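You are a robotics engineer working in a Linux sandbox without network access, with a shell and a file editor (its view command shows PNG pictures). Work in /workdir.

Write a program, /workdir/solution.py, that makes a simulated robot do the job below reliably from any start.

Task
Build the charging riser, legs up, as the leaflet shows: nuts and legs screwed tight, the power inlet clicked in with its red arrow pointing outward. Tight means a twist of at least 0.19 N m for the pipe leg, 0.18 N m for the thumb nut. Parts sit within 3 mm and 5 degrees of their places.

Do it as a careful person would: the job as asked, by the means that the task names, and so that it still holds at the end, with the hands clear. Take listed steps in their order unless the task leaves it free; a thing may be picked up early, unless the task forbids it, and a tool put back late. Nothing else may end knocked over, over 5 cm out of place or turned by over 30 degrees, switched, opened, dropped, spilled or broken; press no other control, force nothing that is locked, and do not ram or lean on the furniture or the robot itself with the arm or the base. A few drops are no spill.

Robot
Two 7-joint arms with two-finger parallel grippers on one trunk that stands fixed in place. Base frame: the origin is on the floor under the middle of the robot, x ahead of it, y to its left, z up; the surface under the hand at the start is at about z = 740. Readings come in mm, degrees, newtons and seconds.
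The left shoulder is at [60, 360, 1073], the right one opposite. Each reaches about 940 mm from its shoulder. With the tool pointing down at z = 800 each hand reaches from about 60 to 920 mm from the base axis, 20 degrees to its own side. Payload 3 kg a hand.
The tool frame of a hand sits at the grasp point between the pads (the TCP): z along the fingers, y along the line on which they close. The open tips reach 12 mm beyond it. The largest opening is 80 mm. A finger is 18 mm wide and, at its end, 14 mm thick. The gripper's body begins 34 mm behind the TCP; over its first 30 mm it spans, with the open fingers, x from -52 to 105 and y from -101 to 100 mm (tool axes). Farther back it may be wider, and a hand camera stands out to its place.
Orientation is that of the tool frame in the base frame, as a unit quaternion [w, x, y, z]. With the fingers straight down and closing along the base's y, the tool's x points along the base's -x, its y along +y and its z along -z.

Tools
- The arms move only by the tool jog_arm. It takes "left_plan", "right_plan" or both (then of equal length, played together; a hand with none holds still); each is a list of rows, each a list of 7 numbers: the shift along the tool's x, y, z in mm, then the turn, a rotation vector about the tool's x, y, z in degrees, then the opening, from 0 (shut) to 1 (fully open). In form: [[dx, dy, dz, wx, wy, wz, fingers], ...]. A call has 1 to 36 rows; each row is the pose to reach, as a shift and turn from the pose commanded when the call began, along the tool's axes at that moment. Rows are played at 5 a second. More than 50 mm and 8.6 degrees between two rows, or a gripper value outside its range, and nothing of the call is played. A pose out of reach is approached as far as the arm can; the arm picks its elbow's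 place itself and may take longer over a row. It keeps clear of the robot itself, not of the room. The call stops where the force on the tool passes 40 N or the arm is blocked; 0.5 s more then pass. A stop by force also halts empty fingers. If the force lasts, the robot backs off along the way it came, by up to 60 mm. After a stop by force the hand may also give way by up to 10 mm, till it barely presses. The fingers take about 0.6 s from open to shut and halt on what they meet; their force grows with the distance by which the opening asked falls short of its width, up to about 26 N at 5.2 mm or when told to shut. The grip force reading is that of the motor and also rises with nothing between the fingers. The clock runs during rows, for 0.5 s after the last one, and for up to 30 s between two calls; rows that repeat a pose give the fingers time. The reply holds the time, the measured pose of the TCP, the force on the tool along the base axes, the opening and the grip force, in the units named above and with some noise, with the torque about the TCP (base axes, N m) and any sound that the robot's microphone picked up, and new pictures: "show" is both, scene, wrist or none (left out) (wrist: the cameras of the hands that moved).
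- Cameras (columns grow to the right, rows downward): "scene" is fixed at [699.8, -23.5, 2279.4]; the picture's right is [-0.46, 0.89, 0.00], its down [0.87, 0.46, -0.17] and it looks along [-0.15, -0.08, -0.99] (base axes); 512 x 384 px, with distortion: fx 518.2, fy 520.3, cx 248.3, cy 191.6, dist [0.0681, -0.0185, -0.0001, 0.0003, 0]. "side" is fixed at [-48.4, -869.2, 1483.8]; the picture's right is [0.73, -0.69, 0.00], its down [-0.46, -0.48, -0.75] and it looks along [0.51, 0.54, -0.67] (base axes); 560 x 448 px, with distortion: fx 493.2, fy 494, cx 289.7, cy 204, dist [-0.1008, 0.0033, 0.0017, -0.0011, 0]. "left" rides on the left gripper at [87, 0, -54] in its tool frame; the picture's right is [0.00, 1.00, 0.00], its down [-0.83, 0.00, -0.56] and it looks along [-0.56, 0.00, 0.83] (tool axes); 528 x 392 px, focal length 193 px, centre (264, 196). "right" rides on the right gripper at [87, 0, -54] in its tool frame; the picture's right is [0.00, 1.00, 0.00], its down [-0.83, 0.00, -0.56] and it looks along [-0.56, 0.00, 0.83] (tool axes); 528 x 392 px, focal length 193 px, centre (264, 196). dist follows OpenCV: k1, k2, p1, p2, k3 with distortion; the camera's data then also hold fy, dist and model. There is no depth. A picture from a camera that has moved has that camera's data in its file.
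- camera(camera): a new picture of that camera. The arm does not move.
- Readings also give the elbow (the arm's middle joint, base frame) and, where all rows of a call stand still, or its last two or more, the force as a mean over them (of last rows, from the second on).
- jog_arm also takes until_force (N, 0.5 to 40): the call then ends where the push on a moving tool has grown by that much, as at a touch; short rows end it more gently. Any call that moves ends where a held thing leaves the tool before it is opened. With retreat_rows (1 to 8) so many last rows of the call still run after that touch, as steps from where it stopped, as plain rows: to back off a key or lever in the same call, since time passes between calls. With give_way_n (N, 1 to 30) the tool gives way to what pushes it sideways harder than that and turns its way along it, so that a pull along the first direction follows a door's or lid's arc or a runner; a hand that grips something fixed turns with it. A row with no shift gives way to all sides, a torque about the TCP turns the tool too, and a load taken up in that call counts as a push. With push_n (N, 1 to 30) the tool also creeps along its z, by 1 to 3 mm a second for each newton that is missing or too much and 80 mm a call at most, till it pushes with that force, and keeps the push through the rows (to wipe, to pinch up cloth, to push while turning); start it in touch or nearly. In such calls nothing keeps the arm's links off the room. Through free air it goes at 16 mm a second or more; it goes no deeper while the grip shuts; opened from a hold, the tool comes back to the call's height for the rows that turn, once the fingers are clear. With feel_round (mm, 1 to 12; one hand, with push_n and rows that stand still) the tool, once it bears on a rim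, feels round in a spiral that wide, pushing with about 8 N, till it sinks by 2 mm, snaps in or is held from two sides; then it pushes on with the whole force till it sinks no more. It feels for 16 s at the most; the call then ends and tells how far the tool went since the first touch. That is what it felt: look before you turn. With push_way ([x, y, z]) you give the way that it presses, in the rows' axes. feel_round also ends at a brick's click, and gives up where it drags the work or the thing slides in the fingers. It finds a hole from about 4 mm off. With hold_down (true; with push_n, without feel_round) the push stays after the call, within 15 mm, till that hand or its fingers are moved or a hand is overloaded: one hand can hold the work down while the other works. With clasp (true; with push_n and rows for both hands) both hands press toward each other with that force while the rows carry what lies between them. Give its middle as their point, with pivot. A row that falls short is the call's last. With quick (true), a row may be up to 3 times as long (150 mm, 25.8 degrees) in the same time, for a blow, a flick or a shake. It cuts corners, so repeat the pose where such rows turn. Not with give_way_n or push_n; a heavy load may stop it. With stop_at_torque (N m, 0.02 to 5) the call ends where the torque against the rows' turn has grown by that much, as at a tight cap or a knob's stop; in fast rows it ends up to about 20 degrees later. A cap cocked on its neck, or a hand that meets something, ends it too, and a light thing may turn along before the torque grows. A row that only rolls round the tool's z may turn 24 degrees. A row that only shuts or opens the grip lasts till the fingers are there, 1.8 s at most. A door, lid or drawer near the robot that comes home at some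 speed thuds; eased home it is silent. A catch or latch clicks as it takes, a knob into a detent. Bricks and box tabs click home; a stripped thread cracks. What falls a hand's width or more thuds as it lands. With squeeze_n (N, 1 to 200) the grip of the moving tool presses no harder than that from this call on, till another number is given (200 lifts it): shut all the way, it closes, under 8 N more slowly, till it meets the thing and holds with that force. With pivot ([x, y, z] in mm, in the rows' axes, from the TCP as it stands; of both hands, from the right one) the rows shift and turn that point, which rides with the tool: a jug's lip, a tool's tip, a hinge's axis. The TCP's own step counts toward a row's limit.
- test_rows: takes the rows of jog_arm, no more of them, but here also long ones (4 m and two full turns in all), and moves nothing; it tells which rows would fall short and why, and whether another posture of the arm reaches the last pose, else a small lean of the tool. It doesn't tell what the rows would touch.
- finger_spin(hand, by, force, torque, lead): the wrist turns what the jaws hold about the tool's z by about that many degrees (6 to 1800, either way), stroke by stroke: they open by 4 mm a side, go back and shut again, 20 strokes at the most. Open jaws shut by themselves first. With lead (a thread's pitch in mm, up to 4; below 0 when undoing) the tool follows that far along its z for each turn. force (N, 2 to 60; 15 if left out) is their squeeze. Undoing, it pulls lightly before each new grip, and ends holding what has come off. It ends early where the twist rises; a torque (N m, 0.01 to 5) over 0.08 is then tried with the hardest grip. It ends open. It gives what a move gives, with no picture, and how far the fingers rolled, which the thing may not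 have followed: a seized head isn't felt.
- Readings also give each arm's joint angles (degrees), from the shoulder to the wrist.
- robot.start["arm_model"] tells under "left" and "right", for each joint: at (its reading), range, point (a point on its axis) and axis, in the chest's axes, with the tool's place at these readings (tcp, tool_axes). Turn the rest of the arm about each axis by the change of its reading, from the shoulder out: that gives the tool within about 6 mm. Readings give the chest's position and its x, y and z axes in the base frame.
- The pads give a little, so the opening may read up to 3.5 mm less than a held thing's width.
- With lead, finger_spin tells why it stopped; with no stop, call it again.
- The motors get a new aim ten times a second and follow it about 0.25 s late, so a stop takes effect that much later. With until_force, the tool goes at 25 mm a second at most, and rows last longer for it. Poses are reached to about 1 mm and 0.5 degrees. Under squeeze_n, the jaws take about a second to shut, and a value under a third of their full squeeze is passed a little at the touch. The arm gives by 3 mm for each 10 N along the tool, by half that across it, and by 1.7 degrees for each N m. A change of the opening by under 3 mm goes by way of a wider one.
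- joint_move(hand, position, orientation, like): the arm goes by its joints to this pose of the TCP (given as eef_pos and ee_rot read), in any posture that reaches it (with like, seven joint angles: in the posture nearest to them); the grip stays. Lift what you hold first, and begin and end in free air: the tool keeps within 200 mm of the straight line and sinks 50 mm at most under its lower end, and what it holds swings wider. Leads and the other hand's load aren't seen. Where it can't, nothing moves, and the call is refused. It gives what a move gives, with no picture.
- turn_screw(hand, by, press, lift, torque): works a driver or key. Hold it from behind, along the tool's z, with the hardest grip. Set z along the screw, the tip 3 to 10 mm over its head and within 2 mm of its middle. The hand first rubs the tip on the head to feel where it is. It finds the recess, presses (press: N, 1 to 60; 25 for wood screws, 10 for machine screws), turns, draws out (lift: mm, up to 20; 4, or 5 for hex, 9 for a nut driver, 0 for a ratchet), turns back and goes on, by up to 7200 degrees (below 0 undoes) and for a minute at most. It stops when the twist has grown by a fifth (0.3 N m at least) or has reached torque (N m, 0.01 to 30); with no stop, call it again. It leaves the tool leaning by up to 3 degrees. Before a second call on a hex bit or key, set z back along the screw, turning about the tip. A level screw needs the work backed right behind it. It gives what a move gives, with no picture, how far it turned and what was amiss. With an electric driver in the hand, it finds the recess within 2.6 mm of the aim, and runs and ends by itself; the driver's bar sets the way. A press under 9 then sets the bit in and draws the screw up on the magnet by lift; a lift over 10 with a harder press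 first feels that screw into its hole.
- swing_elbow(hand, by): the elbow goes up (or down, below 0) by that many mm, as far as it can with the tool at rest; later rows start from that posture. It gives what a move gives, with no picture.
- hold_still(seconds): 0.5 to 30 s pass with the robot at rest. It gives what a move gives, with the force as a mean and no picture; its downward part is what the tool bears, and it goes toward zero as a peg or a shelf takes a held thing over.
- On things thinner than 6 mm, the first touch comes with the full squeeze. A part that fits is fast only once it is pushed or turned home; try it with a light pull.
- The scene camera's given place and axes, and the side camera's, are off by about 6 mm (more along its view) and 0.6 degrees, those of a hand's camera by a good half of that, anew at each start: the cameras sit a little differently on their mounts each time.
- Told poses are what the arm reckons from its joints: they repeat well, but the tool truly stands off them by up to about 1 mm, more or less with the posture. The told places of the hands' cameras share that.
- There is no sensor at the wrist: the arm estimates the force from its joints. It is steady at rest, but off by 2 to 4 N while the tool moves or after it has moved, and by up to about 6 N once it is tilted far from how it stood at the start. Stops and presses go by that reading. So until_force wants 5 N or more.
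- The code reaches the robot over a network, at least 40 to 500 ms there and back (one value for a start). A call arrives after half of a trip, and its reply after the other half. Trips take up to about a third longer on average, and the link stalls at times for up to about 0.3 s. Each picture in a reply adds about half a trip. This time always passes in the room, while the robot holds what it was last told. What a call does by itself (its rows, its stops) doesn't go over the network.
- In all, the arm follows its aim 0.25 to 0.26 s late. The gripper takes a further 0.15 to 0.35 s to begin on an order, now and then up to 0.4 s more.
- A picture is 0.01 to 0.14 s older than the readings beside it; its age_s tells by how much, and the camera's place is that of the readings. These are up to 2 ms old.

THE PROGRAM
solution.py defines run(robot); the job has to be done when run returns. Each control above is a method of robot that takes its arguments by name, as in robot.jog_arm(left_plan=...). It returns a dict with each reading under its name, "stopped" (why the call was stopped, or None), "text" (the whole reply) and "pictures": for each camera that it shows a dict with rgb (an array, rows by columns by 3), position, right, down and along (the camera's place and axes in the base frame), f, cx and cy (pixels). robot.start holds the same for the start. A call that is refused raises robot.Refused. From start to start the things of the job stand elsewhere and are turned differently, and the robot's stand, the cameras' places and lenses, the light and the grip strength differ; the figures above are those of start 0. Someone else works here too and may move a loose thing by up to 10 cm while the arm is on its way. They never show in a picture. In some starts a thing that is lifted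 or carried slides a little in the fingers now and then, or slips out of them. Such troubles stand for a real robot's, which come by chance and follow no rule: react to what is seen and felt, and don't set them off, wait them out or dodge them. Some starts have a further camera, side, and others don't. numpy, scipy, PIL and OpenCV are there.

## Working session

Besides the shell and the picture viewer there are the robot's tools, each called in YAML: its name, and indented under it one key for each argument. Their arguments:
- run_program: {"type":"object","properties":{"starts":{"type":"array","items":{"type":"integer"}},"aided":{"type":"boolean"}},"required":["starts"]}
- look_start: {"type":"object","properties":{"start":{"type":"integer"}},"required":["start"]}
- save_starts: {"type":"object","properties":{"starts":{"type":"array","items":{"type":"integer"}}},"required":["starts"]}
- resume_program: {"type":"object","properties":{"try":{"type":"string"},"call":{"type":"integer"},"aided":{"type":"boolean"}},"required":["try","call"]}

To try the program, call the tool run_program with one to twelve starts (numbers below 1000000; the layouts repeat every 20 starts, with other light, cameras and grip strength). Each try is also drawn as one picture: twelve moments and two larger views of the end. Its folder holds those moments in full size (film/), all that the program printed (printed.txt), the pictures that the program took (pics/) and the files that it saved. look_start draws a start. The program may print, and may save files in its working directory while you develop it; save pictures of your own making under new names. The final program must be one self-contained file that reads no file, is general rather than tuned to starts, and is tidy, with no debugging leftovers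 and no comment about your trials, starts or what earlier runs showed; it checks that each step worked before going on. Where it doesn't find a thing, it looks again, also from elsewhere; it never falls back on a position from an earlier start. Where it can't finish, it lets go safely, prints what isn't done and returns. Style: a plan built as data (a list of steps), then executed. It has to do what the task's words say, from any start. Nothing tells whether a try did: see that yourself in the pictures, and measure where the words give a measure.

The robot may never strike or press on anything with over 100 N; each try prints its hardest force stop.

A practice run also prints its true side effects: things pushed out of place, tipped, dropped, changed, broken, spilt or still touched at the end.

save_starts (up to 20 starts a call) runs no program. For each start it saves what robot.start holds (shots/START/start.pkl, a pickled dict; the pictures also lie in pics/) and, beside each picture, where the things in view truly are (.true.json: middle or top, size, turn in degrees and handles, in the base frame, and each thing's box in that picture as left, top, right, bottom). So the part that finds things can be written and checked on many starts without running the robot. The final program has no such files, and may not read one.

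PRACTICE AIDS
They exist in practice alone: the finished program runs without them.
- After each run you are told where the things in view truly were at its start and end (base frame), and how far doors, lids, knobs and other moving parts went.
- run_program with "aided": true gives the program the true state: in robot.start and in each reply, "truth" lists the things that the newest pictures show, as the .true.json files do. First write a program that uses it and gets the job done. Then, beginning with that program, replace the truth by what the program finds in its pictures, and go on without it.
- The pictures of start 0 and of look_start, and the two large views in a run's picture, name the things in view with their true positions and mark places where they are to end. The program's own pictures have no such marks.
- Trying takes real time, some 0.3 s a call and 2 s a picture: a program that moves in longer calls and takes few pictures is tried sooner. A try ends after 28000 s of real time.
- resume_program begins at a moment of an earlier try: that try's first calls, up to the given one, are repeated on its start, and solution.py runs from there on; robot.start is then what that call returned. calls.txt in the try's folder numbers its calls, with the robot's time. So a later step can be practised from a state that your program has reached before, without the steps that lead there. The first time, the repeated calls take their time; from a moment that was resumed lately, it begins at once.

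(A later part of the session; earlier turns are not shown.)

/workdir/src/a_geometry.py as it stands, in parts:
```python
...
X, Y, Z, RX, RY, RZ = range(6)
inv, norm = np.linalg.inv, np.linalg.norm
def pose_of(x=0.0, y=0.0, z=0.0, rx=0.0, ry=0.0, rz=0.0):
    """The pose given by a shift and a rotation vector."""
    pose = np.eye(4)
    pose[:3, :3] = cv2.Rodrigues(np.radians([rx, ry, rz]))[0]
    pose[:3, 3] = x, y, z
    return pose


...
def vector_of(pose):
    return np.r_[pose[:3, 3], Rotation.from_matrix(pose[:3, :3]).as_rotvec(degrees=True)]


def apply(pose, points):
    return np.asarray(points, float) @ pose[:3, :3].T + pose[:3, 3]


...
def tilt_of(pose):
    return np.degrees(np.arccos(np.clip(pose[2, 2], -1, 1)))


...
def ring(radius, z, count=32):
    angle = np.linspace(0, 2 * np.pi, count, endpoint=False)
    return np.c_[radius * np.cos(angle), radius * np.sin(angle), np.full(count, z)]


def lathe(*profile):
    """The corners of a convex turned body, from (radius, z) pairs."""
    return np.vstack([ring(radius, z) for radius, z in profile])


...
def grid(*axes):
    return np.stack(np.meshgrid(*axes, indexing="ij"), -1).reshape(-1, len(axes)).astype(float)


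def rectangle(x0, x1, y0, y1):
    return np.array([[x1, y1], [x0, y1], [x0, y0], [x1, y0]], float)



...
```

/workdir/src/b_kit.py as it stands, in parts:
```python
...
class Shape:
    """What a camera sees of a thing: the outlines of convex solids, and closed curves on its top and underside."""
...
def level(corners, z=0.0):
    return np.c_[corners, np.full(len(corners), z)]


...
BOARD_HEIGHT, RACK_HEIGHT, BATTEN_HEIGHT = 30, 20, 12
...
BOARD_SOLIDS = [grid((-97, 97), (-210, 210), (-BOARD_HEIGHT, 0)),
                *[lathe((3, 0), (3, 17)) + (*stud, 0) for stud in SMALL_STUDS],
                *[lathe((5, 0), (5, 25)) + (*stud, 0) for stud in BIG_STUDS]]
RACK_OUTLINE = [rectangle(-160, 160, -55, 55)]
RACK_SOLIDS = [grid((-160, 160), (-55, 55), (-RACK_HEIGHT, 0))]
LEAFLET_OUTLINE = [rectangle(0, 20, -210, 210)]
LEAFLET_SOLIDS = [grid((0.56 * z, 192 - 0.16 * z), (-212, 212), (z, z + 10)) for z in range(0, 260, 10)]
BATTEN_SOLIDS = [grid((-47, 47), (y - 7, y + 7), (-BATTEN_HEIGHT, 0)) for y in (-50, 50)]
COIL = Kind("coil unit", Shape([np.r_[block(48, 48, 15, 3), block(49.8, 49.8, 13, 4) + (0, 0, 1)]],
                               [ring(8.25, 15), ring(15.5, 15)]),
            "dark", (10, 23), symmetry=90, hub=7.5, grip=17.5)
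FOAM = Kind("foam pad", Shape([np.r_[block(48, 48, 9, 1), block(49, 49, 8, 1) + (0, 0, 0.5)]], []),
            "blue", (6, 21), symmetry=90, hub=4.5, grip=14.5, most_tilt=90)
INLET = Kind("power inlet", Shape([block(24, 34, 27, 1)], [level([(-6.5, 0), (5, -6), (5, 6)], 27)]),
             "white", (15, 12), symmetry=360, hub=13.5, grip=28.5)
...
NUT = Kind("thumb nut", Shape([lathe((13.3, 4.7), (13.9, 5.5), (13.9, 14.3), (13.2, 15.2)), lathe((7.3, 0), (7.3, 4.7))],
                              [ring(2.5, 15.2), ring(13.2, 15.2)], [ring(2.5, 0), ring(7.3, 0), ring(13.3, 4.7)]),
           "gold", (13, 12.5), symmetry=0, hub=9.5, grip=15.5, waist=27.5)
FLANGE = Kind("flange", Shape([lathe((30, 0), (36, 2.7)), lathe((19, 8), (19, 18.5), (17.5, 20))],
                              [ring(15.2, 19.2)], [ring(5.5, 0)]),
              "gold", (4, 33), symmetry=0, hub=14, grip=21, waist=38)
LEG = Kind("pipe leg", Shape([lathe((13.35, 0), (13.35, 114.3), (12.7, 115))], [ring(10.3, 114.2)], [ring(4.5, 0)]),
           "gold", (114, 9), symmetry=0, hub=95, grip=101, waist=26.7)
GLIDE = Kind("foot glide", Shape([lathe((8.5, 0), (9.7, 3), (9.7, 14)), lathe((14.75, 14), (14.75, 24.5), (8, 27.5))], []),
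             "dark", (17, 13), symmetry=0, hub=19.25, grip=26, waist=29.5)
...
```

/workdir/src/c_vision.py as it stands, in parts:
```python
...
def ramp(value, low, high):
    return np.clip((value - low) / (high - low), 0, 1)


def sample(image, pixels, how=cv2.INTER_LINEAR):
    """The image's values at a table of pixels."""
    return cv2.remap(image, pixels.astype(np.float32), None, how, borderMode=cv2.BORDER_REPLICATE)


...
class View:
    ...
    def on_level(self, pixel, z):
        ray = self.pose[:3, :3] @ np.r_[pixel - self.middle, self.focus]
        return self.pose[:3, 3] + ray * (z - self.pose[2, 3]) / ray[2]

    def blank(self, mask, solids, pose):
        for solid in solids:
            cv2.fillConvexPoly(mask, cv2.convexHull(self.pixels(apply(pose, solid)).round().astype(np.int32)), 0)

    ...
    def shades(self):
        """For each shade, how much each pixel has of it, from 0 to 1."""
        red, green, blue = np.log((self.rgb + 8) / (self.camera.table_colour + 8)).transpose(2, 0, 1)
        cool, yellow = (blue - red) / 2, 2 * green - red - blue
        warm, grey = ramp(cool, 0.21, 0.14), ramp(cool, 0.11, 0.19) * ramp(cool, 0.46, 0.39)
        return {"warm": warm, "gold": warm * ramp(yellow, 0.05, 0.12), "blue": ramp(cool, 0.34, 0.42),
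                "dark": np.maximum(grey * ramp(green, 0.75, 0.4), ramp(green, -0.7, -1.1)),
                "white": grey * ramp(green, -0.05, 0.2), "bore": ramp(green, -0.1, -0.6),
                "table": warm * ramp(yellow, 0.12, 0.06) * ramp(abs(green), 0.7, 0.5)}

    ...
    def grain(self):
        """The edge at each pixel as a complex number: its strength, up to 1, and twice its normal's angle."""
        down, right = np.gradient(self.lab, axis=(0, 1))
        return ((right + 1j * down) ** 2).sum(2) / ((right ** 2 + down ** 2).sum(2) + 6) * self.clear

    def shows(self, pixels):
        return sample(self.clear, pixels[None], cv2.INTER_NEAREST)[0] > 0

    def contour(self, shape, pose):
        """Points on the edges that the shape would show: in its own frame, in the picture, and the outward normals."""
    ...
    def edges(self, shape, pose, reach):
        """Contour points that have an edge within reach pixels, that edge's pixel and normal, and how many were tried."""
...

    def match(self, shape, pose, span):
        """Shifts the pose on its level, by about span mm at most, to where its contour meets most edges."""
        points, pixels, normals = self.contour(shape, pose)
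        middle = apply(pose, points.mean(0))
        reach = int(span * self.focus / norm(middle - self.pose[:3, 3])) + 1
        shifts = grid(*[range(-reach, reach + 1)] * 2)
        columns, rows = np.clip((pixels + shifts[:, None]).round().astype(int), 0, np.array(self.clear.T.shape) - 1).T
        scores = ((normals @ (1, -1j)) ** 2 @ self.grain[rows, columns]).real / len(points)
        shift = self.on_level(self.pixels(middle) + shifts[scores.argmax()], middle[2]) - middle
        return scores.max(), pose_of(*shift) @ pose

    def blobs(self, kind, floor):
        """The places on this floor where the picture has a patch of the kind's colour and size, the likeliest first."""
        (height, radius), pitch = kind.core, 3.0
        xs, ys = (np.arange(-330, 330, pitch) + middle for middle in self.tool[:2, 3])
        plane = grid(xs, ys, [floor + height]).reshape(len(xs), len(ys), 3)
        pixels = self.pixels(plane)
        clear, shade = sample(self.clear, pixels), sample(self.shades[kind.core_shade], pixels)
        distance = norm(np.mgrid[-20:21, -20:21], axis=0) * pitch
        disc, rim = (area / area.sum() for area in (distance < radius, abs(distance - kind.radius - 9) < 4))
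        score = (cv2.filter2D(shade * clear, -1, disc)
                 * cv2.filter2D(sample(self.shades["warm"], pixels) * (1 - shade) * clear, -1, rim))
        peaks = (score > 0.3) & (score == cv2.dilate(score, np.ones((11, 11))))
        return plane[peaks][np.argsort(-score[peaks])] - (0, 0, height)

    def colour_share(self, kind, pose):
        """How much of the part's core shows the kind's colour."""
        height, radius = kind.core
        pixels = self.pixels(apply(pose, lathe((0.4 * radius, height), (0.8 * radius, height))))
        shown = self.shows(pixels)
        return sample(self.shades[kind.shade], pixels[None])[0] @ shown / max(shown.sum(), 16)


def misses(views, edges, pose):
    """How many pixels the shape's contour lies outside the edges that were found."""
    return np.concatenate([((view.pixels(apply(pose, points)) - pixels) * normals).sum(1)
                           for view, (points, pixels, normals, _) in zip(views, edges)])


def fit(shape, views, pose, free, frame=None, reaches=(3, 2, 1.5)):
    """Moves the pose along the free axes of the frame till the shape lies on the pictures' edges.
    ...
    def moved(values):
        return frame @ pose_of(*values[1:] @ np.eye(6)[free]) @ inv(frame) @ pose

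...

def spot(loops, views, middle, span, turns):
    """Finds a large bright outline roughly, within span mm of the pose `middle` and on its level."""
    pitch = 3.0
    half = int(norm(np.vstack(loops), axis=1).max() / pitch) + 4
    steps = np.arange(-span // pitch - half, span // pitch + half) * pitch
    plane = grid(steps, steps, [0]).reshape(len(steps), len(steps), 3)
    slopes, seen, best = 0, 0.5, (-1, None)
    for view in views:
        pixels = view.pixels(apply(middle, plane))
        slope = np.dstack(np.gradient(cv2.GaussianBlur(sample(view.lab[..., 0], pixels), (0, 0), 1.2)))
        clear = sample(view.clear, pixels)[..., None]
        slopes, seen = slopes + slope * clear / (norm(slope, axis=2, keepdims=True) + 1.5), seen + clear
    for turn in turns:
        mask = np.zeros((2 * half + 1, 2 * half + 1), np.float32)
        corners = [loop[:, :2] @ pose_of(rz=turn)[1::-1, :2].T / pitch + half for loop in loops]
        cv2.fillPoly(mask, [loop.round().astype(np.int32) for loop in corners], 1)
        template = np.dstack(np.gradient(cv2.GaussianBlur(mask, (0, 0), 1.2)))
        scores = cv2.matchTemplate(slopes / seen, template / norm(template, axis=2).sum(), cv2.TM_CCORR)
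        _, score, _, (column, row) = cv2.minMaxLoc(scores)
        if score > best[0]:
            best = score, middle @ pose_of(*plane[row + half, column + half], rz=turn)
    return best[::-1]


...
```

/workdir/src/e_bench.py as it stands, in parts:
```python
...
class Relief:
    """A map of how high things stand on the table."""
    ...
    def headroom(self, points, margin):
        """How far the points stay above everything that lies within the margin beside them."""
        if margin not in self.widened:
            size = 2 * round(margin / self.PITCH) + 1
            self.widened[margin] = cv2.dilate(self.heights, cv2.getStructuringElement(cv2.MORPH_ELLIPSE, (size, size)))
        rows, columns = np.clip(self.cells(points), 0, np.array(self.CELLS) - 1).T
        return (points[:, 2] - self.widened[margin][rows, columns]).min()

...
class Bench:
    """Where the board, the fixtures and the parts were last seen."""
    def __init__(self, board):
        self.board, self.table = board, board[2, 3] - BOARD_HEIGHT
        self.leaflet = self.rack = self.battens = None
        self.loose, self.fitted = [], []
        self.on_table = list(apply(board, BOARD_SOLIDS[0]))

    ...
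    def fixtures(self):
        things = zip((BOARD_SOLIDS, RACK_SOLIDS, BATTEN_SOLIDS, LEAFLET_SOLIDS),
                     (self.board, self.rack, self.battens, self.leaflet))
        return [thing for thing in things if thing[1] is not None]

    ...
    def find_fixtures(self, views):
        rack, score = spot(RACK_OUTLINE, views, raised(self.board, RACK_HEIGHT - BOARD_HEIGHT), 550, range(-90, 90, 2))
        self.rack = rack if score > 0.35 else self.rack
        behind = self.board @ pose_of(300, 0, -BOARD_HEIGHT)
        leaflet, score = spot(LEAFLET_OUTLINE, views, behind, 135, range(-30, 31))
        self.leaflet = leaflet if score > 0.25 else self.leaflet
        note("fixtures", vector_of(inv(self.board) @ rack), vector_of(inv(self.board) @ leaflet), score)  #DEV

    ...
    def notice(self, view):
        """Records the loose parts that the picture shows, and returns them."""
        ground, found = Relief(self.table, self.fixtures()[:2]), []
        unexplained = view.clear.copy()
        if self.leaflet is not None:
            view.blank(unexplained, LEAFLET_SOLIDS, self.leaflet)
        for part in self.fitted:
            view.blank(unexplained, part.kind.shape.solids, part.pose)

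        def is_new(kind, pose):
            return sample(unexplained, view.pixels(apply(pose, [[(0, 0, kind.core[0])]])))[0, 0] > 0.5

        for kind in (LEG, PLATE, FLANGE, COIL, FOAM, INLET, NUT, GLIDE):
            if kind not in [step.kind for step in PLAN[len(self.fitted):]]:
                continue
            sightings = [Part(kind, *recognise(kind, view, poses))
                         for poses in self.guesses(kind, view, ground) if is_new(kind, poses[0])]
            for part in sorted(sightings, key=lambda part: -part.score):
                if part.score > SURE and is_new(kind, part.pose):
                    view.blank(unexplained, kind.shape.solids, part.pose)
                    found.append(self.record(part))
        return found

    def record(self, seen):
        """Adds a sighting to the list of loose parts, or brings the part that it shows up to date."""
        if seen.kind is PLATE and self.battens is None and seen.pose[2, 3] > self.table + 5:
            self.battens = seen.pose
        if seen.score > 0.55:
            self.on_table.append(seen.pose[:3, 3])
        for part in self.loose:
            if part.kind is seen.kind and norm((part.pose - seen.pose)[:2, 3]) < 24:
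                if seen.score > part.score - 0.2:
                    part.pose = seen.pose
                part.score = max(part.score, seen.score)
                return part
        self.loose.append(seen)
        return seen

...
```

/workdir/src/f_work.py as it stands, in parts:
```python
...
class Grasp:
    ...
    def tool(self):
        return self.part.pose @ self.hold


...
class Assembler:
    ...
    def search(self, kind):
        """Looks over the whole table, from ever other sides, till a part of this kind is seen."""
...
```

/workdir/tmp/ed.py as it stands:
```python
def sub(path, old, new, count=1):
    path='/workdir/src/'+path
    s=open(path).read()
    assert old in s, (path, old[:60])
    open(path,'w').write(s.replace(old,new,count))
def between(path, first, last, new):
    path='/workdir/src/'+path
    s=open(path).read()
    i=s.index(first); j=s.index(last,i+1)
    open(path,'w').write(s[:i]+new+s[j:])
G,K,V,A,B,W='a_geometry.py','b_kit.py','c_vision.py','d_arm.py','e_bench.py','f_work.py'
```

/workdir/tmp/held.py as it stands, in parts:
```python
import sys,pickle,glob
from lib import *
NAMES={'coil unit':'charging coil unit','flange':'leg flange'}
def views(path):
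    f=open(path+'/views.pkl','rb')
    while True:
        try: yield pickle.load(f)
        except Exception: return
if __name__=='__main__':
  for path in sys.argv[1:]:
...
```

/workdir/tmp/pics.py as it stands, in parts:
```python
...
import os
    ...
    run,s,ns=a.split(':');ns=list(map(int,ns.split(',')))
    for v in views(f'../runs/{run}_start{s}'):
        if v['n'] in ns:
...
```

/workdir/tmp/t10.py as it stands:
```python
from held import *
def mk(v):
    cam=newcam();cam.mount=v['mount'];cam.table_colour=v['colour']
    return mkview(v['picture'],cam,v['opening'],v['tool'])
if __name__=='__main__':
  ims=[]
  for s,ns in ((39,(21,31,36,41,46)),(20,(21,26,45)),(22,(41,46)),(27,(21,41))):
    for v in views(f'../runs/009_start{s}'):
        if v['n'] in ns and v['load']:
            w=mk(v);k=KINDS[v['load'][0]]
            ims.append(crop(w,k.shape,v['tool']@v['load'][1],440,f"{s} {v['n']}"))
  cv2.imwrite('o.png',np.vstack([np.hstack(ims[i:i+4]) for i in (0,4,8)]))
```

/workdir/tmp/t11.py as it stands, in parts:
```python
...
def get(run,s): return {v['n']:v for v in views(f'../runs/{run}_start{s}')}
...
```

```bash
cd /workdir/tmp; cat > e21.py <<'E'
from ed import *
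between(V,'    def match(self','    def blobs(','''    def tally(self, shape, pose, shifts):
        """For each shift in pixels, how well each point of the contour lies on an edge of the picture."""
        _, pixels, normals = self.contour(shape, pose)
        columns, rows = np.clip(pixels.round().astype(int) + shifts[:, None], 0, np.array(self.clear.T.shape) - 1).T
        return (np.complex64(normals @ (1, -1j))[:, None] ** 2 * self.grain[rows, columns]).real.T

    def match(self, shape, pose, span):
        """Shifts the pose on its level, by about span mm at most, to where its contour meets most edges."""
        middle = apply(pose, np.vstack(shape.solids).mean(0))
        reach = int(span * self.focus / norm(middle - self.pose[:3, 3])) + 1
        shifts = grid(*[range(-reach, reach + 1)] * 2).astype(int)
        scores = self.tally(shape, pose, shifts).mean(1)
        shift = self.on_level(self.pixels(middle) + shifts[scores.argmax()], middle[2]) - middle
        return scores.max(), pose_of(*shift) @ pose

''')
between(V,'    def colour_share(','def misses(','''    def colour_share(self, kind, pose):
        """How much of the part shows the kind's colour."""
        (height, radius), upright = kind.core, tilt_of(pose) < 10
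        points = lathe((0.4 * radius, height), (0.8 * radius, height)) if upright else (kind.corners + kind.middle) / 2
        pixels = self.pixels(apply(pose, points))
        shown, shade = self.shows(pixels), self.shades[kind.core_shade if upright else kind.shade]
        return sample(shade, pixels[None])[0] @ shown / max(shown.sum(), 16)


''')
sub(V,'def spot(loops','''def identify(kind, views, place):
    """The pose of a part whose middle is near the place, however it lies, and how sure that is, from 0 to 1."""
    attitudes = list(kind.attitudes())
    for span, pitch in ((21, 1.4), (6, 0.75)):
        places = place + grid(*[np.arange(-span, span + 0.1, pitch)] * 3)
        shifts = [np.unique((view.pixels(places) - view.pixels(place)).round().astype(int), axis=0, return_inverse=True)
                  for view in views]
        colour = np.mean([sample(cv2.blur(view.shades[kind.shade], (15, 15)), view.pixels(places)[None])[0]
                          for view in views], axis=0)
        ranking = []
        for attitude in attitudes:
            votes = colour * sum(view.tally(kind.shape, pose_of(*place) @ attitude, steps).mean(1)[which.ravel()]
                                 for view, (steps, which) in zip(views, shifts))
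            ranking.append((votes.max(), places[votes.argmax()], attitude))
        ranking.sort(key=lambda entry: -entry[0])
        place = ranking[0][1]
    sightings = []
    for _, band in itertools.groupby(sorted(ranking, key=lambda entry: round(tilt_of(entry[2]))),
                                     key=lambda entry: round(tilt_of(entry[2]))):
        for vote, place, attitude in list(band)[:4]:
            pose, agreement = fit(kind.shape, views, pose_of(*place) @ attitude, range(6), pose_of(*place), (4, 3, 2, 1.5))
            marks = np.concatenate([view.tally(kind.shape, pose, np.zeros((1, 2), int))[0] for view in views])
            colour = min(1, 1.3 * np.mean([view.colour_share(kind, pose) for view in views]))
            sightings.append((marks.sum() ** 0.5 * marks.mean() ** 0.5 * agreement * colour if marks.sum() > 0 else 0, pose, marks.mean() * agreement * colour, vote, marks.mean(), len(marks), agreement, colour))
    sightings.sort(key=lambda sighting: -sighting[0])
    return sightings


def spot(loops''')
sub(V,"pose_of(*values[1:] @ np.eye(6)[free])","pose_of(*values[1:] @ np.eye(6)[list(free)])")
E
python e21.py
cat > t20.py <<'E'
from t11 import *
CASES=[(42,LEG,21),(42,INLET,36),(42,COIL,43),(42,FLANGE,50),(42,GLIDE,64),(42,NUT,71),(42,FOAM,78),(42,LEG,106),(45,GLIDE,28),(45,FLANGE,56),(45,GLIDE,70),(45,NUT,77),(45,FOAM,84),(45,LEG,101),(48,FLANGE,52),(48,NUT,73),(48,FOAM,80)]
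DS={}
def D(s):
    if s not in DS: DS[s]=get('018',s)
    return DS[s]
if __name__=='__main__':
  for s,k,n in CASES:
    v=D(s)[n+1];t=[t for t in v['truth'] if t['name']==NAMES.get(k.name,k.name)]
    t=sorted(t,key=lambda t:norm(np.array(t['centre'][:2])-v['tool'][:2,3]))
    print(s,k.name,n,v['tool'][:2,3].round(),[(x['centre'],x['tilt']) for x in t[:2]])
E
python t20.py
```

```text
42 pipe leg 21 [747. 420.] [([584.0, 412.0, 817.0], 0), ([506.0, 420.0, 817.0], 0)]
42 power inlet 36 [ 440. -470.] []
42 coil unit 43 [ 489. -193.] [([503.0, -221.0, 749.0], 4), ([343.0, -255.0, 747.0], 0)]
42 flange 50 [ 507. -196.] [([505.0, -209.0, 776.0], 18), ([394.0, -391.0, 750.0], 0)]
42 foot glide 64 [545. 111.] [([577.0, 88.0, 785.0], 180), ([406.0, 305.0, 754.0], 0)]
42 thumb nut 71 [638.  99.] []
42 foam pad 78 [627.   2.] [([636.0, 3.0, 761.0], 52), ([699.0, -361.0, 744.0], 0)]
42 pipe leg 106 [636.  76.] [([697.0, 47.0, 755.0], 91), ([596.0, 145.0, 784.0], 90)]
45 foot glide 28 [ 380. -140.] [([392.0, -159.0, 754.0], 70), ([412.0, 331.0, 754.0], 0)]
45 flange 56 [674. -70.] [([705.0, -74.0, 765.0], 26), ([399.0, -52.0, 750.0], 0)]
45 foot glide 70 [601.  95.] [([576.0, 108.0, 785.0], 180), ([412.0, 331.0, 754.0], 0)]
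45 thumb nut 77 [ 667. -139.] []
45 foam pad 84 [ 658. -230.] [([664.0, -227.0, 762.0], 57), ([446.0, -393.0, 744.0], 0)]
45 pipe leg 101 [687.  61.] [([752.0, 60.0, 755.0], 91), ([478.0, 378.0, 817.0], 0)]
48 flange 52 [ 666. -100.] [([685.0, -111.0, 767.0], 32), ([414.0, -20.0, 750.0], 0)]
48 thumb nut 73 [683.  57.] []
48 foam pad 80 [ 517. -192.] [([519.0, -199.0, 765.0], 44), ([410.0, -464.0, 744.0], 0)]
```

```bash
cd /workdir/tmp; grep -E "calibrated|fixtures" ../runs/018_start4*/trace.txt ../runs/013_start*/trace.txt | cut -c1-220 | sed 's/..\/runs\///; s/\/trace.txt:##//' | grep -v "calibrated" ; python - <<'E'
from t11 import *
D=get('018',42)
print([(n,D[n]['why'],D[n]['side']) for n in range(0,21)])
E
python pics.py 018:42:64,106,71 018:45:28,77,101
```

```text
018_start42 fixtures [-21. 366. -10.   0.   0.  -0.] [207.  -9. -30.   0.   0.  -1.] 0.4261322617530823
018_start45 fixtures [-21. 369. -10.   0.   0.   0.] [207.  27. -30.   0.   0.  -5.] 0.3928416073322296
018_start48 fixtures [-24. 366. -10.   0.   0.  -0.] [213.  63. -30.   0.   0.  -4.] 0.4333571791648865
013_start21 fixtures [-24. 369. -10.   0.   0.   0.] [228. -12. -30.   0.   0.  -4.] 0.41636964678764343
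013_start23 fixtures [-21. 366. -10.   0.   0.   0.] [183.  15. -30.   0.   0.  -6.] 0.40452972054481506
013_start24 fixtures [-21. 366. -10.   0.   0.   0.] [210.  81. -30.   0.   0.  -6.] 0.378228098154068
013_start27 fixtures [-24. 366. -10.   0.   0.   0.] [207.   9. -30.   0.   0.  -7.] 0.4283837080001831
013_start30 fixtures [-21. 366. -10.   0.   0.   0.] [198.   3. -30.   0.   0.  -9.] 0.4140637516975403
013_start32 fixtures [-21. 366. -10.   0.   0.   0.] [219.  -9. -30.   0.   0.  -4.] 0.40802741050720215
013_start33 fixtures [-24. 366. -10.   0.   0.  -0.] [204.  48. -30.   0.   0.  -8.] 0.4170278310775757
013_start36 fixtures [-21. 369. -10.   0.   0.  -0.] [213.   0. -30.   0.   0.  -4.] 0.42543020844459534
013_start38 fixtures [-24. 366. -10.   0.   0.  -0.] [219. -24. -30.   0.   0. -10.] 0.4031015634536743
013_start39 fixtures [-24. 366. -10.   0.   0.  -0.] [201.  87. -30.   0.   0.  -5.] 0.4396999180316925
[(0, 'find_board', 'left'), (1, 'find_board', 'right'), (2, 'look_from', 'left'), (3, 'look_from', 'left'), (4, 'look_from', 'left'), (5, 'look_from', 'left'), (6, 'look_from', 'left'), (7, 'look_from', 'left'), (8, 'look_from', 'left'), (9, 'look_from', 'left'), (10, 'look_from', 'right'), (11, 'look_from', 'right'), (12, 'look_from', 'right'), (13, 'look_from', 'right'), (14, 'look_from', 'right'), (15, 'look_from', 'right'), (16, 'look_from', 'right'), (17, 'look_from', 'right'), (18, 'look_at', 'left'), (19, 'look_at', 'left'), (20, 'pick_up', 'left')]
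```

View /workdir/tmp/o.png

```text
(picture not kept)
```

```bash
cd /workdir/tmp; grep -n "def identify" ../src/c_vision.py; cat > t21.py <<'E'
from t20 import *
ims=[]
for s,n,sh in ((42,106,'gold'),(42,107,'gold'),(45,28,'dark'),(42,64,'dark'),(45,77,'gold'),(42,36,'white')):
    w=mk(D(s)[n]);ims.append(cv2.cvtColor(np.uint8(w.shades[sh]*255),cv2.COLOR_GRAY2BGR)//4*3+w.raw[:,:,::-1]//4)
cv2.imwrite('o.png',np.vstack([np.hstack(ims[i:i+3]) for i in (0,3)]))
E
python t21.py
```

```text
207:def identify(kind, views, place):
```

View /workdir/tmp/o.png

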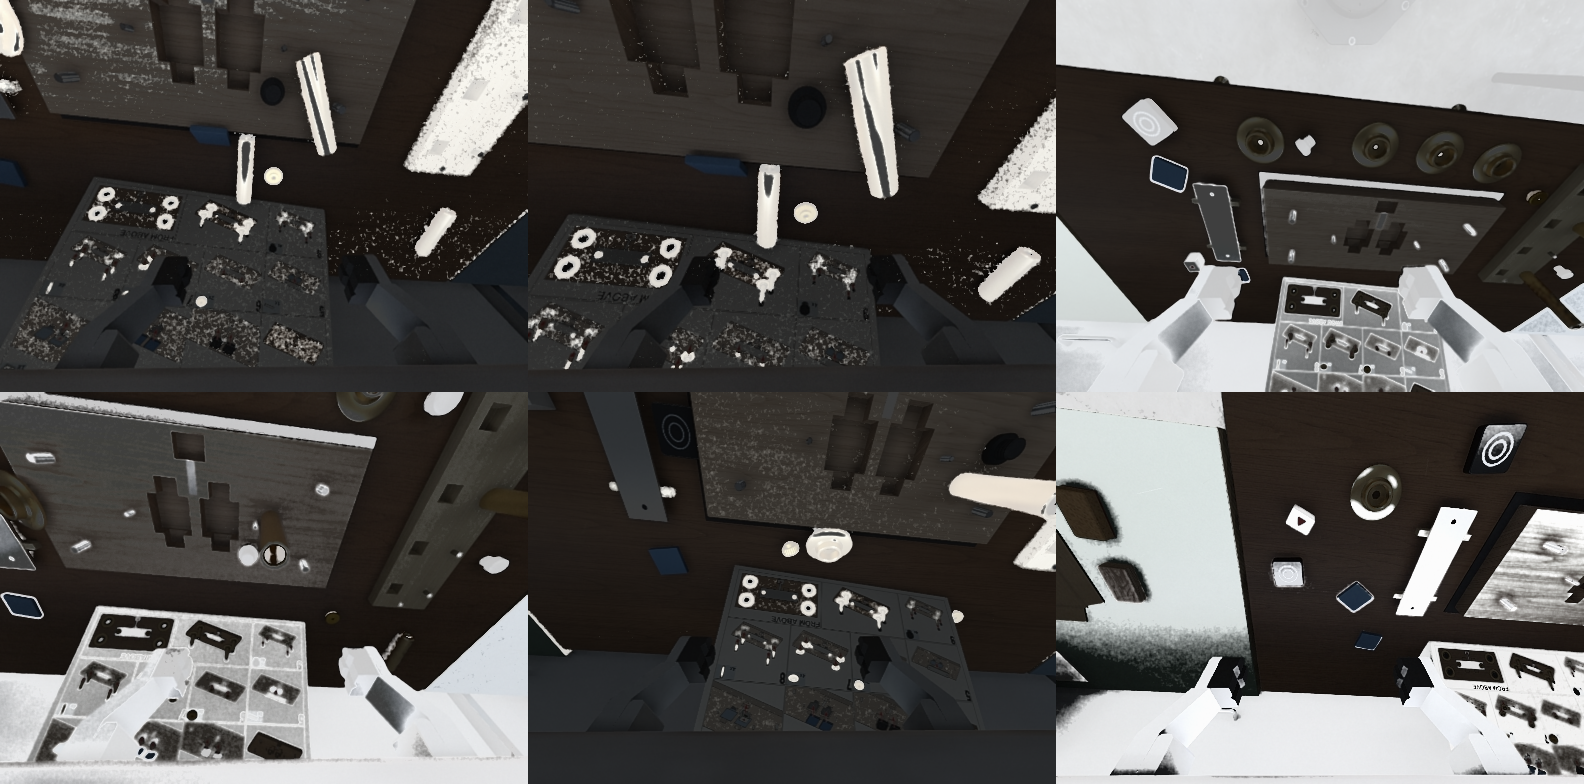

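```bash
cd /workdir/tmp; cat > t22.py <<'E'
from t20 import *
ims=[]
def feats(w):
    red, green, blue = np.log((w.rgb + 8) / (w.camera.table_colour + 8)).transpose(2, 0, 1)
    return (blue - red) / 2, 2 * green - red - blue, green
vs=[D(42)[106],D(42)[22],D(45)[101]]+[get('013',s)[7]|{'colour':get('013',s)[8]['colour']} for s in (21,24,33)]
for v in vs:
    w=mk(v);c,y,g=feats(w)
    ims.append(np.vstack([w.raw[:,:,::-1],cv2.applyColorMap(np.uint8(ramp(c,-.3,.3)*255),cv2.COLORMAP_JET),cv2.applyColorMap(np.uint8(ramp(y,0,.5)*255),cv2.COLORMAP_JET)]))
cv2.imwrite('o.png',cv2.resize(np.hstack(ims),None,fx=.6,fy=.6,interpolation=cv2.INTER_AREA))
E
python t22.py
```

```text
(no output)
```

View /workdir/tmp/o.png

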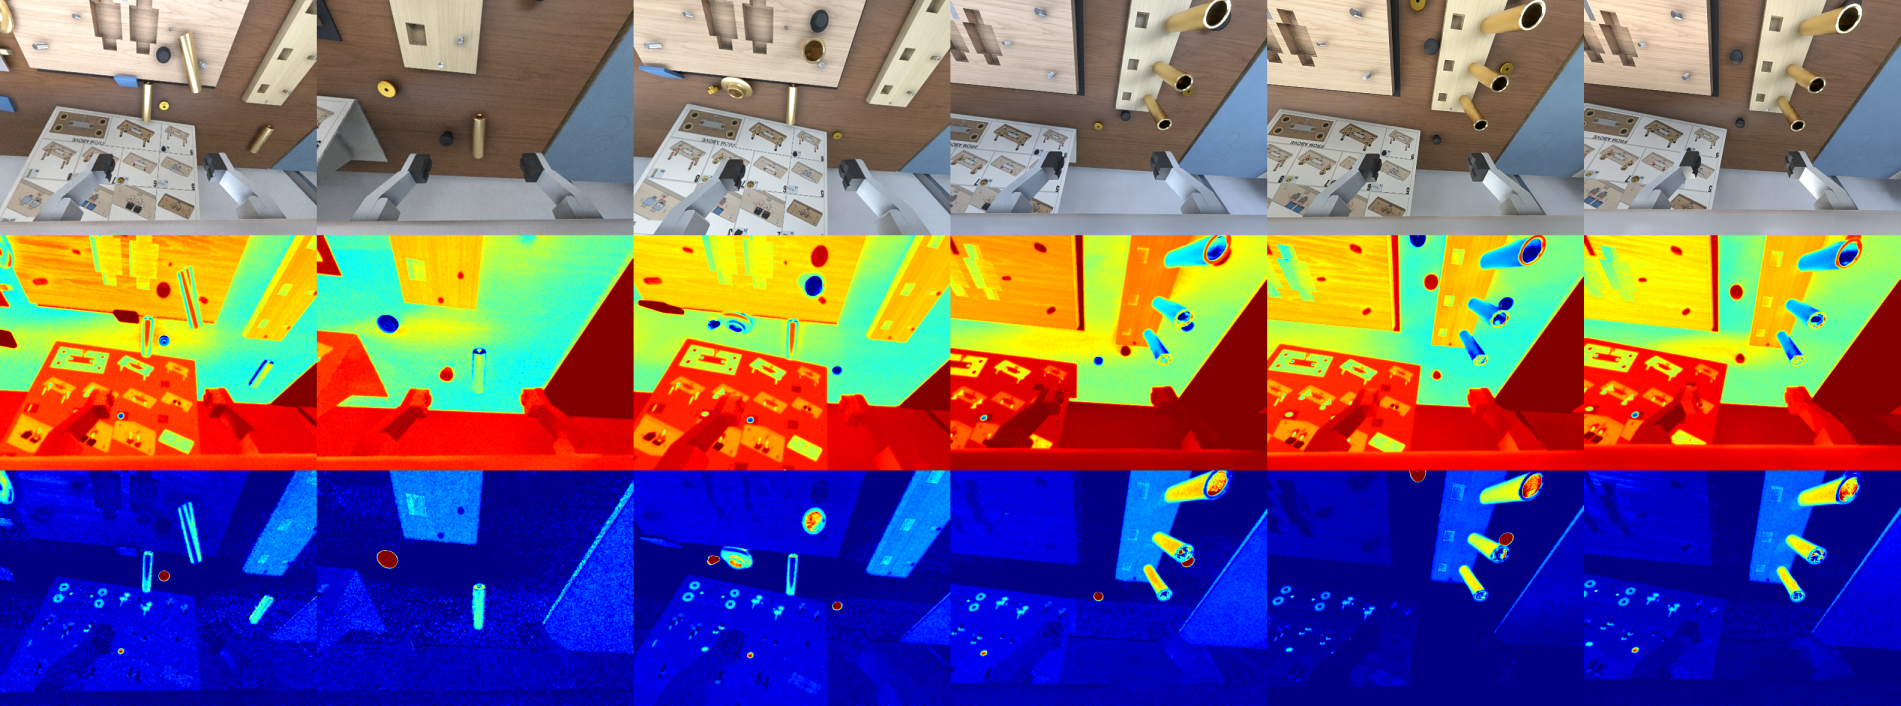

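```bash
cd /workdir/tmp; cat > e22.py <<'E'
from ed import *
sub(V,'''        return {"warm": warm, "gold": warm * ramp(yellow, 0.05, 0.12), "blue": ramp(cool, 0.34, 0.42),
''','''        gold = warm * ramp(yellow, 0.05, 0.12)
        return {"warm": warm, "gold": gold, "deep gold": gold * ramp(yellow - cool, 0.05, 0.12),
                "blue": ramp(cool, 0.34, 0.42),
''')
sub(V,'''"bore": ramp(green, -0.1, -0.6),
                "table": warm * ramp(yellow, 0.12, 0.06) * ramp(abs(green), 0.7, 0.5)}''','''"bore": ramp(green, -0.1, -0.6)}''')
sub(K,'''RACK_OUTLINE = [rectangle(-160, 160, -55, 55)]
RACK_SOLIDS = [grid((-160, 160), (-55, 55), (-RACK_HEIGHT, 0))]
''','''MAT_SOLIDS = [grid((-112, 112), (-225, 225), (-BOARD_HEIGHT, 4 - BOARD_HEIGHT))]
RACK = Shape([], [level(rectangle(-158, 158, -54, 54))], bright_inside=True)
RACK_SOLIDS = [grid((-158, 158), (-54, 54), (-RACK_HEIGHT, 0)),
               *[lathe((4, 0), (4, 22)) + (x, 31.5, 0) for x in (-117, -39, 39, 117)]]
''')
sub(B,'''    def record(self, seen):''','''    def strays(self, kind, view):
        """The patches of the kind's colour that nothing known explains: how like the kind each is, and its place."""
        unexplained = view.clear.copy()
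        if kind.shade == "dark":
            board = np.ones_like(unexplained)
            view.blank(board, BOARD_SOLIDS[:1], self.board)
            view.blank(unexplained, MAT_SOLIDS, self.mat)
            unexplained = np.maximum(unexplained, (1 - board) * view.clear)
        for solids, pose in [(part.kind.shape.solids, part.pose) for part in self.loose + self.fitted]:
            view.blank(unexplained, solids, pose)
        if self.leaflet is not None:
            view.blank(unexplained, LEAFLET_SOLIDS, self.leaflet)
        shade = view.shades.get("deep " + kind.shade, view.shades[kind.shade])
        mask = np.uint8(cv2.blur(shade, (3, 3)) * cv2.erode(unexplained, np.ones((5, 5))) > 0.5)
        for operation, size in ((cv2.MORPH_OPEN, 2), (cv2.MORPH_CLOSE, 9), (cv2.MORPH_OPEN, 5)):
            mask = cv2.morphologyEx(mask, operation, np.ones((size, size)))
        _, _, boxes, middles = cv2.connectedComponentsWithStats(mask)
        ground, outline = Relief(self.table, self.fixtures()[:3]), cv2.convexHull(np.float32(self.on_table)[:, :2].copy())
        for area, pixel in zip(boxes[1:, 4], middles[1:]):
            places = (view.on_level(pixel, self.table + height) for height in range(60, 0, -2))
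            place = next(place for place in places if ground.headroom(place[None], 0) < 14)
            area *= ((inv(view.pose) @ [*place, 1])[2] / view.focus) ** 2 / (kind.size * kind.radius)
            if 0.5 < area < 9 and cv2.pointPolygonTest(outline, place[:2].tolist(), True) > -160:
                yield max(view.match(kind.shape, pose_of(*place) @ turn, 12)[0] for turn in kind.attitudes()), place, area

    def record(self, seen):''')
sub(B,'''        self.leaflet = self.rack = self.battens = None
''','''        self.mat, self.leaflet, self.rack, self.battens = board, None, None, None
''')
sub(B,'''        things = zip((BOARD_SOLIDS, RACK_SOLIDS, BATTEN_SOLIDS, LEAFLET_SOLIDS),
                     (self.board, self.rack, self.battens, self.leaflet))''','''        things = zip((BOARD_SOLIDS, MAT_SOLIDS, RACK_SOLIDS, BATTEN_SOLIDS, LEAFLET_SOLIDS),
                     (self.board, self.mat, self.rack, self.battens, self.leaflet))''')
sub(B,"Relief(self.table, self.fixtures()[:2]), []","Relief(self.table, self.fixtures()[:3]), []")
sub(B,'''        self.rack = rack if score > 0.35 else self.rack
''','''        if score > 0.35:
            self.rack, _ = fit(RACK, views, rack, [X, Y, RZ])
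''')
sub(B,"vector_of(inv(self.board) @ rack)","vector_of(inv(self.board) @ self.rack)")
E
python e22.py
cat > bench.py <<'E'
from t11 import *
import re
def bench(run,s,D=None):
    D=D or get(run,s)
    l=[l for l in open(f'../runs/{run}_start{s}/trace.txt') if 'calibrated' in l][-1]
    b=Bench(pose_of(*map(float,re.search(r'\[(.*?)\]',l).group(1).split())))
    V=[mk(D[n]) for n in (6,7,8,9,14,15,16,17)]
    b.find_fixtures(V)
    for v in V: b.notice(v)
    return b
E
cat > t23.py <<'E'
from t20 import *
from bench import bench
B={};out=[]
VERBOSE[0]=1
for s,k,n in CASES:
    if s not in B: B[s]=bench('018',s,D(s));print({k:[round(float(p.score),2) for p in B[s].loose if p.kind.name==k] for k in KINDS})
    t=time.time();w=mk(D(s)[n]);c=sorted(B[s].strays(k,w),key=lambda c:-c[0])
    print(s,k.name,n,*['%.2f %s a%.1f;'%(a,p.round(),ar) for a,p,ar in c],'%.1fs'%(time.time()-t))
    out.append(c)
pickle.dump(out,open('cands.pkl','wb'))
E
python t23.py
```

```text
Traceback (most recent call last):
  File "/workdir/tmp/t23.py", line 6, in <module>
    if s not in B: B[s]=bench('018',s,D(s));print({k:[round(float(p.score),2) for p in B[s].loose if p.kind.name==k] for k in KINDS})
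                        ~~~~~^^^^^^^^^^^^^^
  File "/workdir/tmp/bench.py", line 8, in bench
    b.find_fixtures(V)
    ~~~~~~~~~~~~~~~^^^
  File "<string>", line 746, in find_fixtures
NameError: name 'RACK_OUTLINE' is not defined
```

```bash
cd /workdir/tmp; sed -i 's/spot(RACK_OUTLINE,/spot(RACK.marks,/' ../src/e_bench.py; python t23.py
```

```text
## fixtures [-22.63 366.96 -10.     0.     0.     0.06] [207.  -9. -30.   0.   0.  -1.] 0.4261319637298584
{'coil unit': [0.72, 0.59], 'foam pad': [0.96, 0.91], 'power inlet': [0.64], 'cover plate': [0.78], 'thumb nut': [0.73, 0.69, 0.37], 'flange': [0.86, 0.84, 0.83, 0.88], 'pipe leg': [], 'foot glide': [0.9, 0.89, 0.89, 0.87, 0.43, 0.49, 0.43, 0.58, 0.36]}
42 pipe leg 21 0.69 [844. 430. 755.] a3.9; 0.2s
42 power inlet 36 0.66 [ 426. -496.  755.] a2.3; 0.3s
42 coil unit 43 0.66 [ 500. -228.  755.] a1.8; 0.45 [848. 362. 755.] a0.9; 0.44 [ 415. -491.  755.] a0.5; 0.3s
42 flange 50 0.76 [ 499. -206.  759.] a2.1; 0.56 [888. 434. 755.] a1.3; 0.3s
42 foot glide 64 0.70 [579. 107. 785.] a5.2; 0.31 [ 561. -142.  785.] a0.7; 0.23 [491. 180. 801.] a0.5; 0.3s
42 thumb nut 71 0.91 [708.  94. 755.] a3.7; 0.51 [654. 336. 775.] a1.4; 0.3s
42 foam pad 78 0.76 [637.   5. 759.] a1.0; 0.1s
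42 pipe leg 106 0.76 [707.  47. 755.] a1.0; 0.75 [590. 145. 785.] a4.2; 0.69 [708.  96. 755.] a1.0; 0.58 [845. 442. 755.] a4.7; 0.21 [ 523. -179.  785.] a0.9; 0.9s
## fixtures [-21.49 369.16 -10.     0.     0.    -0.03] [207.  27. -30.   0.   0.  -5.] 0.39280351996421814
{'coil unit': [0.58, 0.62], 'foam pad': [0.93, 0.88], 'power inlet': [0.76], 'cover plate': [0.88], 'thumb nut': [0.74, 0.74], 'flange': [0.85, 0.81, 0.78, 0.73], 'pipe leg': [], 'foot glide': [0.9, 0.88, 0.91, 0.91, 0.45, 0.6, 0.72, 0.4]}
45 foot glide 28 0.73 [ 395. -158.  755.] a2.1; 0.1s
45 flange 56 0.74 [701. -72. 755.] a2.3; 0.2s
45 foot glide 70 0.96 [577. 110. 785.] a2.5; 0.94 [680.  81. 785.] a2.2; 0.36 [524. -18. 785.] a0.9; 0.29 [ 612. -189.  785.] a0.9; 0.4s
45 thumb nut 77 0.0s
45 foam pad 84 0.65 [ 665. -226.  759.] a0.9; 0.1s
45 pipe leg 101 0.65 [773.  62. 755.] a0.7; 0.52 [704. -83. 755.] a5.1; 0.42 [620. 104. 785.] a2.2; 0.7s
## fixtures [-24.18 367.6  -10.     0.     0.     0.21] [213.  63. -30.   0.   0.  -4.] 0.43337276577949524
{'coil unit': [0.49, 0.47], 'foam pad': [0.92, 0.93], 'power inlet': [0.77], 'cover plate': [0.84], 'thumb nut': [0.79, 0.76], 'flange': [0.8, 0.79, 0.81, 0.75], 'pipe leg': [0.74, 0.65, 0.78], 'foot glide': [0.93, 0.9, 0.89, 0.9, 0.44, 0.43, 0.39, 0.61, 0.41]}
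48 flange 52 0.65 [ 685. -110.  754.] a2.3; 0.2s
48 thumb nut 73 0.90 [740.  55. 754.] a3.5; 0.47 [626. 337. 774.] a1.5; 0.45 [700. 332. 774.] a2.0; 0.3s
48 foam pad 80 0.69 [ 521. -197.  758.] a1.8; 0.1s
```

```bash
cd /workdir/tmp; cat > t24.py <<'E'
from t11 import *
S=Shape(COIL.shape.solids,[])
for s in (30,24):
  D=get('013',s)
  for n in (18,19,20):
    w=mk(D[n]);t=min([t for t in D[n]['truth'] if 'coil' in t['name']],key=lambda t:norm(np.array(t['centre'])-w.tool[:3,3]))
    p,_=fit(S,[w],pose_of(*t['centre'][:2],740.4,rz=t['yaw']),[X,Y,RZ])
    print(n,*['%.1f:%.2f'%(r,w.tally(Shape([],[ring(r,15)]),p,np.zeros((1,2),int)).mean()) for r in np.arange(6,18.1,.5)])
E
python t24.py
```

```text
18 6.0:0.90 6.5:0.95 7.0:0.96 7.5:0.94 8.0:0.66 8.5:0.47 9.0:0.80 9.5:0.92 10.0:0.95 10.5:0.94 11.0:0.81 11.5:0.55 12.0:0.24 12.5:0.53 13.0:0.84 13.5:0.94 14.0:0.96 14.5:0.95 15.0:0.87 15.5:0.55 16.0:0.58 16.5:0.89 17.0:0.96 17.5:0.95 18.0:0.88
19 6.0:0.07 6.5:0.22 7.0:0.44 7.5:0.47 8.0:0.35 8.5:0.40 9.0:0.43 9.5:0.43 10.0:0.37 10.5:0.20 11.0:0.10 11.5:0.07 12.0:0.06 12.5:0.06 13.0:0.06 13.5:0.25 14.0:0.38 14.5:0.52 15.0:0.42 15.5:0.38 16.0:0.46 16.5:0.48 17.0:0.44 17.5:0.26 18.0:0.08
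20 6.0:0.19 6.5:0.37 7.0:0.69 7.5:0.81 8.0:0.68 8.5:0.68 9.0:0.66 9.5:0.72 10.0:0.46 10.5:0.28 11.0:0.14 11.5:0.06 12.0:0.00 12.5:-0.01 13.0:0.05 13.5:0.24 14.0:0.45 14.5:0.78 15.0:0.79 15.5:0.63 16.0:0.55 16.5:0.58 17.0:0.49 17.5:0.38 18.0:0.25
18 6.0:0.73 6.5:0.91 7.0:0.93 7.5:0.85 8.0:0.68 8.5:0.46 9.0:0.68 9.5:0.91 10.0:0.92 10.5:0.77 11.0:0.57 11.5:0.23 12.0:0.10 12.5:0.24 13.0:0.62 13.5:0.87 14.0:0.92 14.5:0.92 15.0:0.75 15.5:0.48 16.0:0.63 16.5:0.85 17.0:0.90 17.5:0.86 18.0:0.67
19 6.0:0.51 6.5:0.87 7.0:0.94 7.5:0.92 8.0:0.67 8.5:0.44 9.0:0.77 9.5:0.95 10.0:0.91 10.5:0.68 11.0:0.37 11.5:0.11 12.0:0.02 12.5:0.08 13.0:0.38 13.5:0.79 14.0:0.93 14.5:0.95 15.0:0.88 15.5:0.57 16.0:0.68 16.5:0.93 17.0:0.90 17.5:0.75 18.0:0.49
20 6.0:0.30 6.5:0.67 7.0:0.90 7.5:0.90 8.0:0.83 8.5:0.73 9.0:0.78 9.5:0.90 10.0:0.73 10.5:0.43 11.0:0.22 11.5:0.12 12.0:0.04 12.5:0.04 13.0:0.20 13.5:0.51 14.0:0.79 14.5:0.94 15.0:0.86 15.5:0.75 16.0:0.72 16.5:0.84 17.0:0.79 17.5:0.50 18.0:0.28
```

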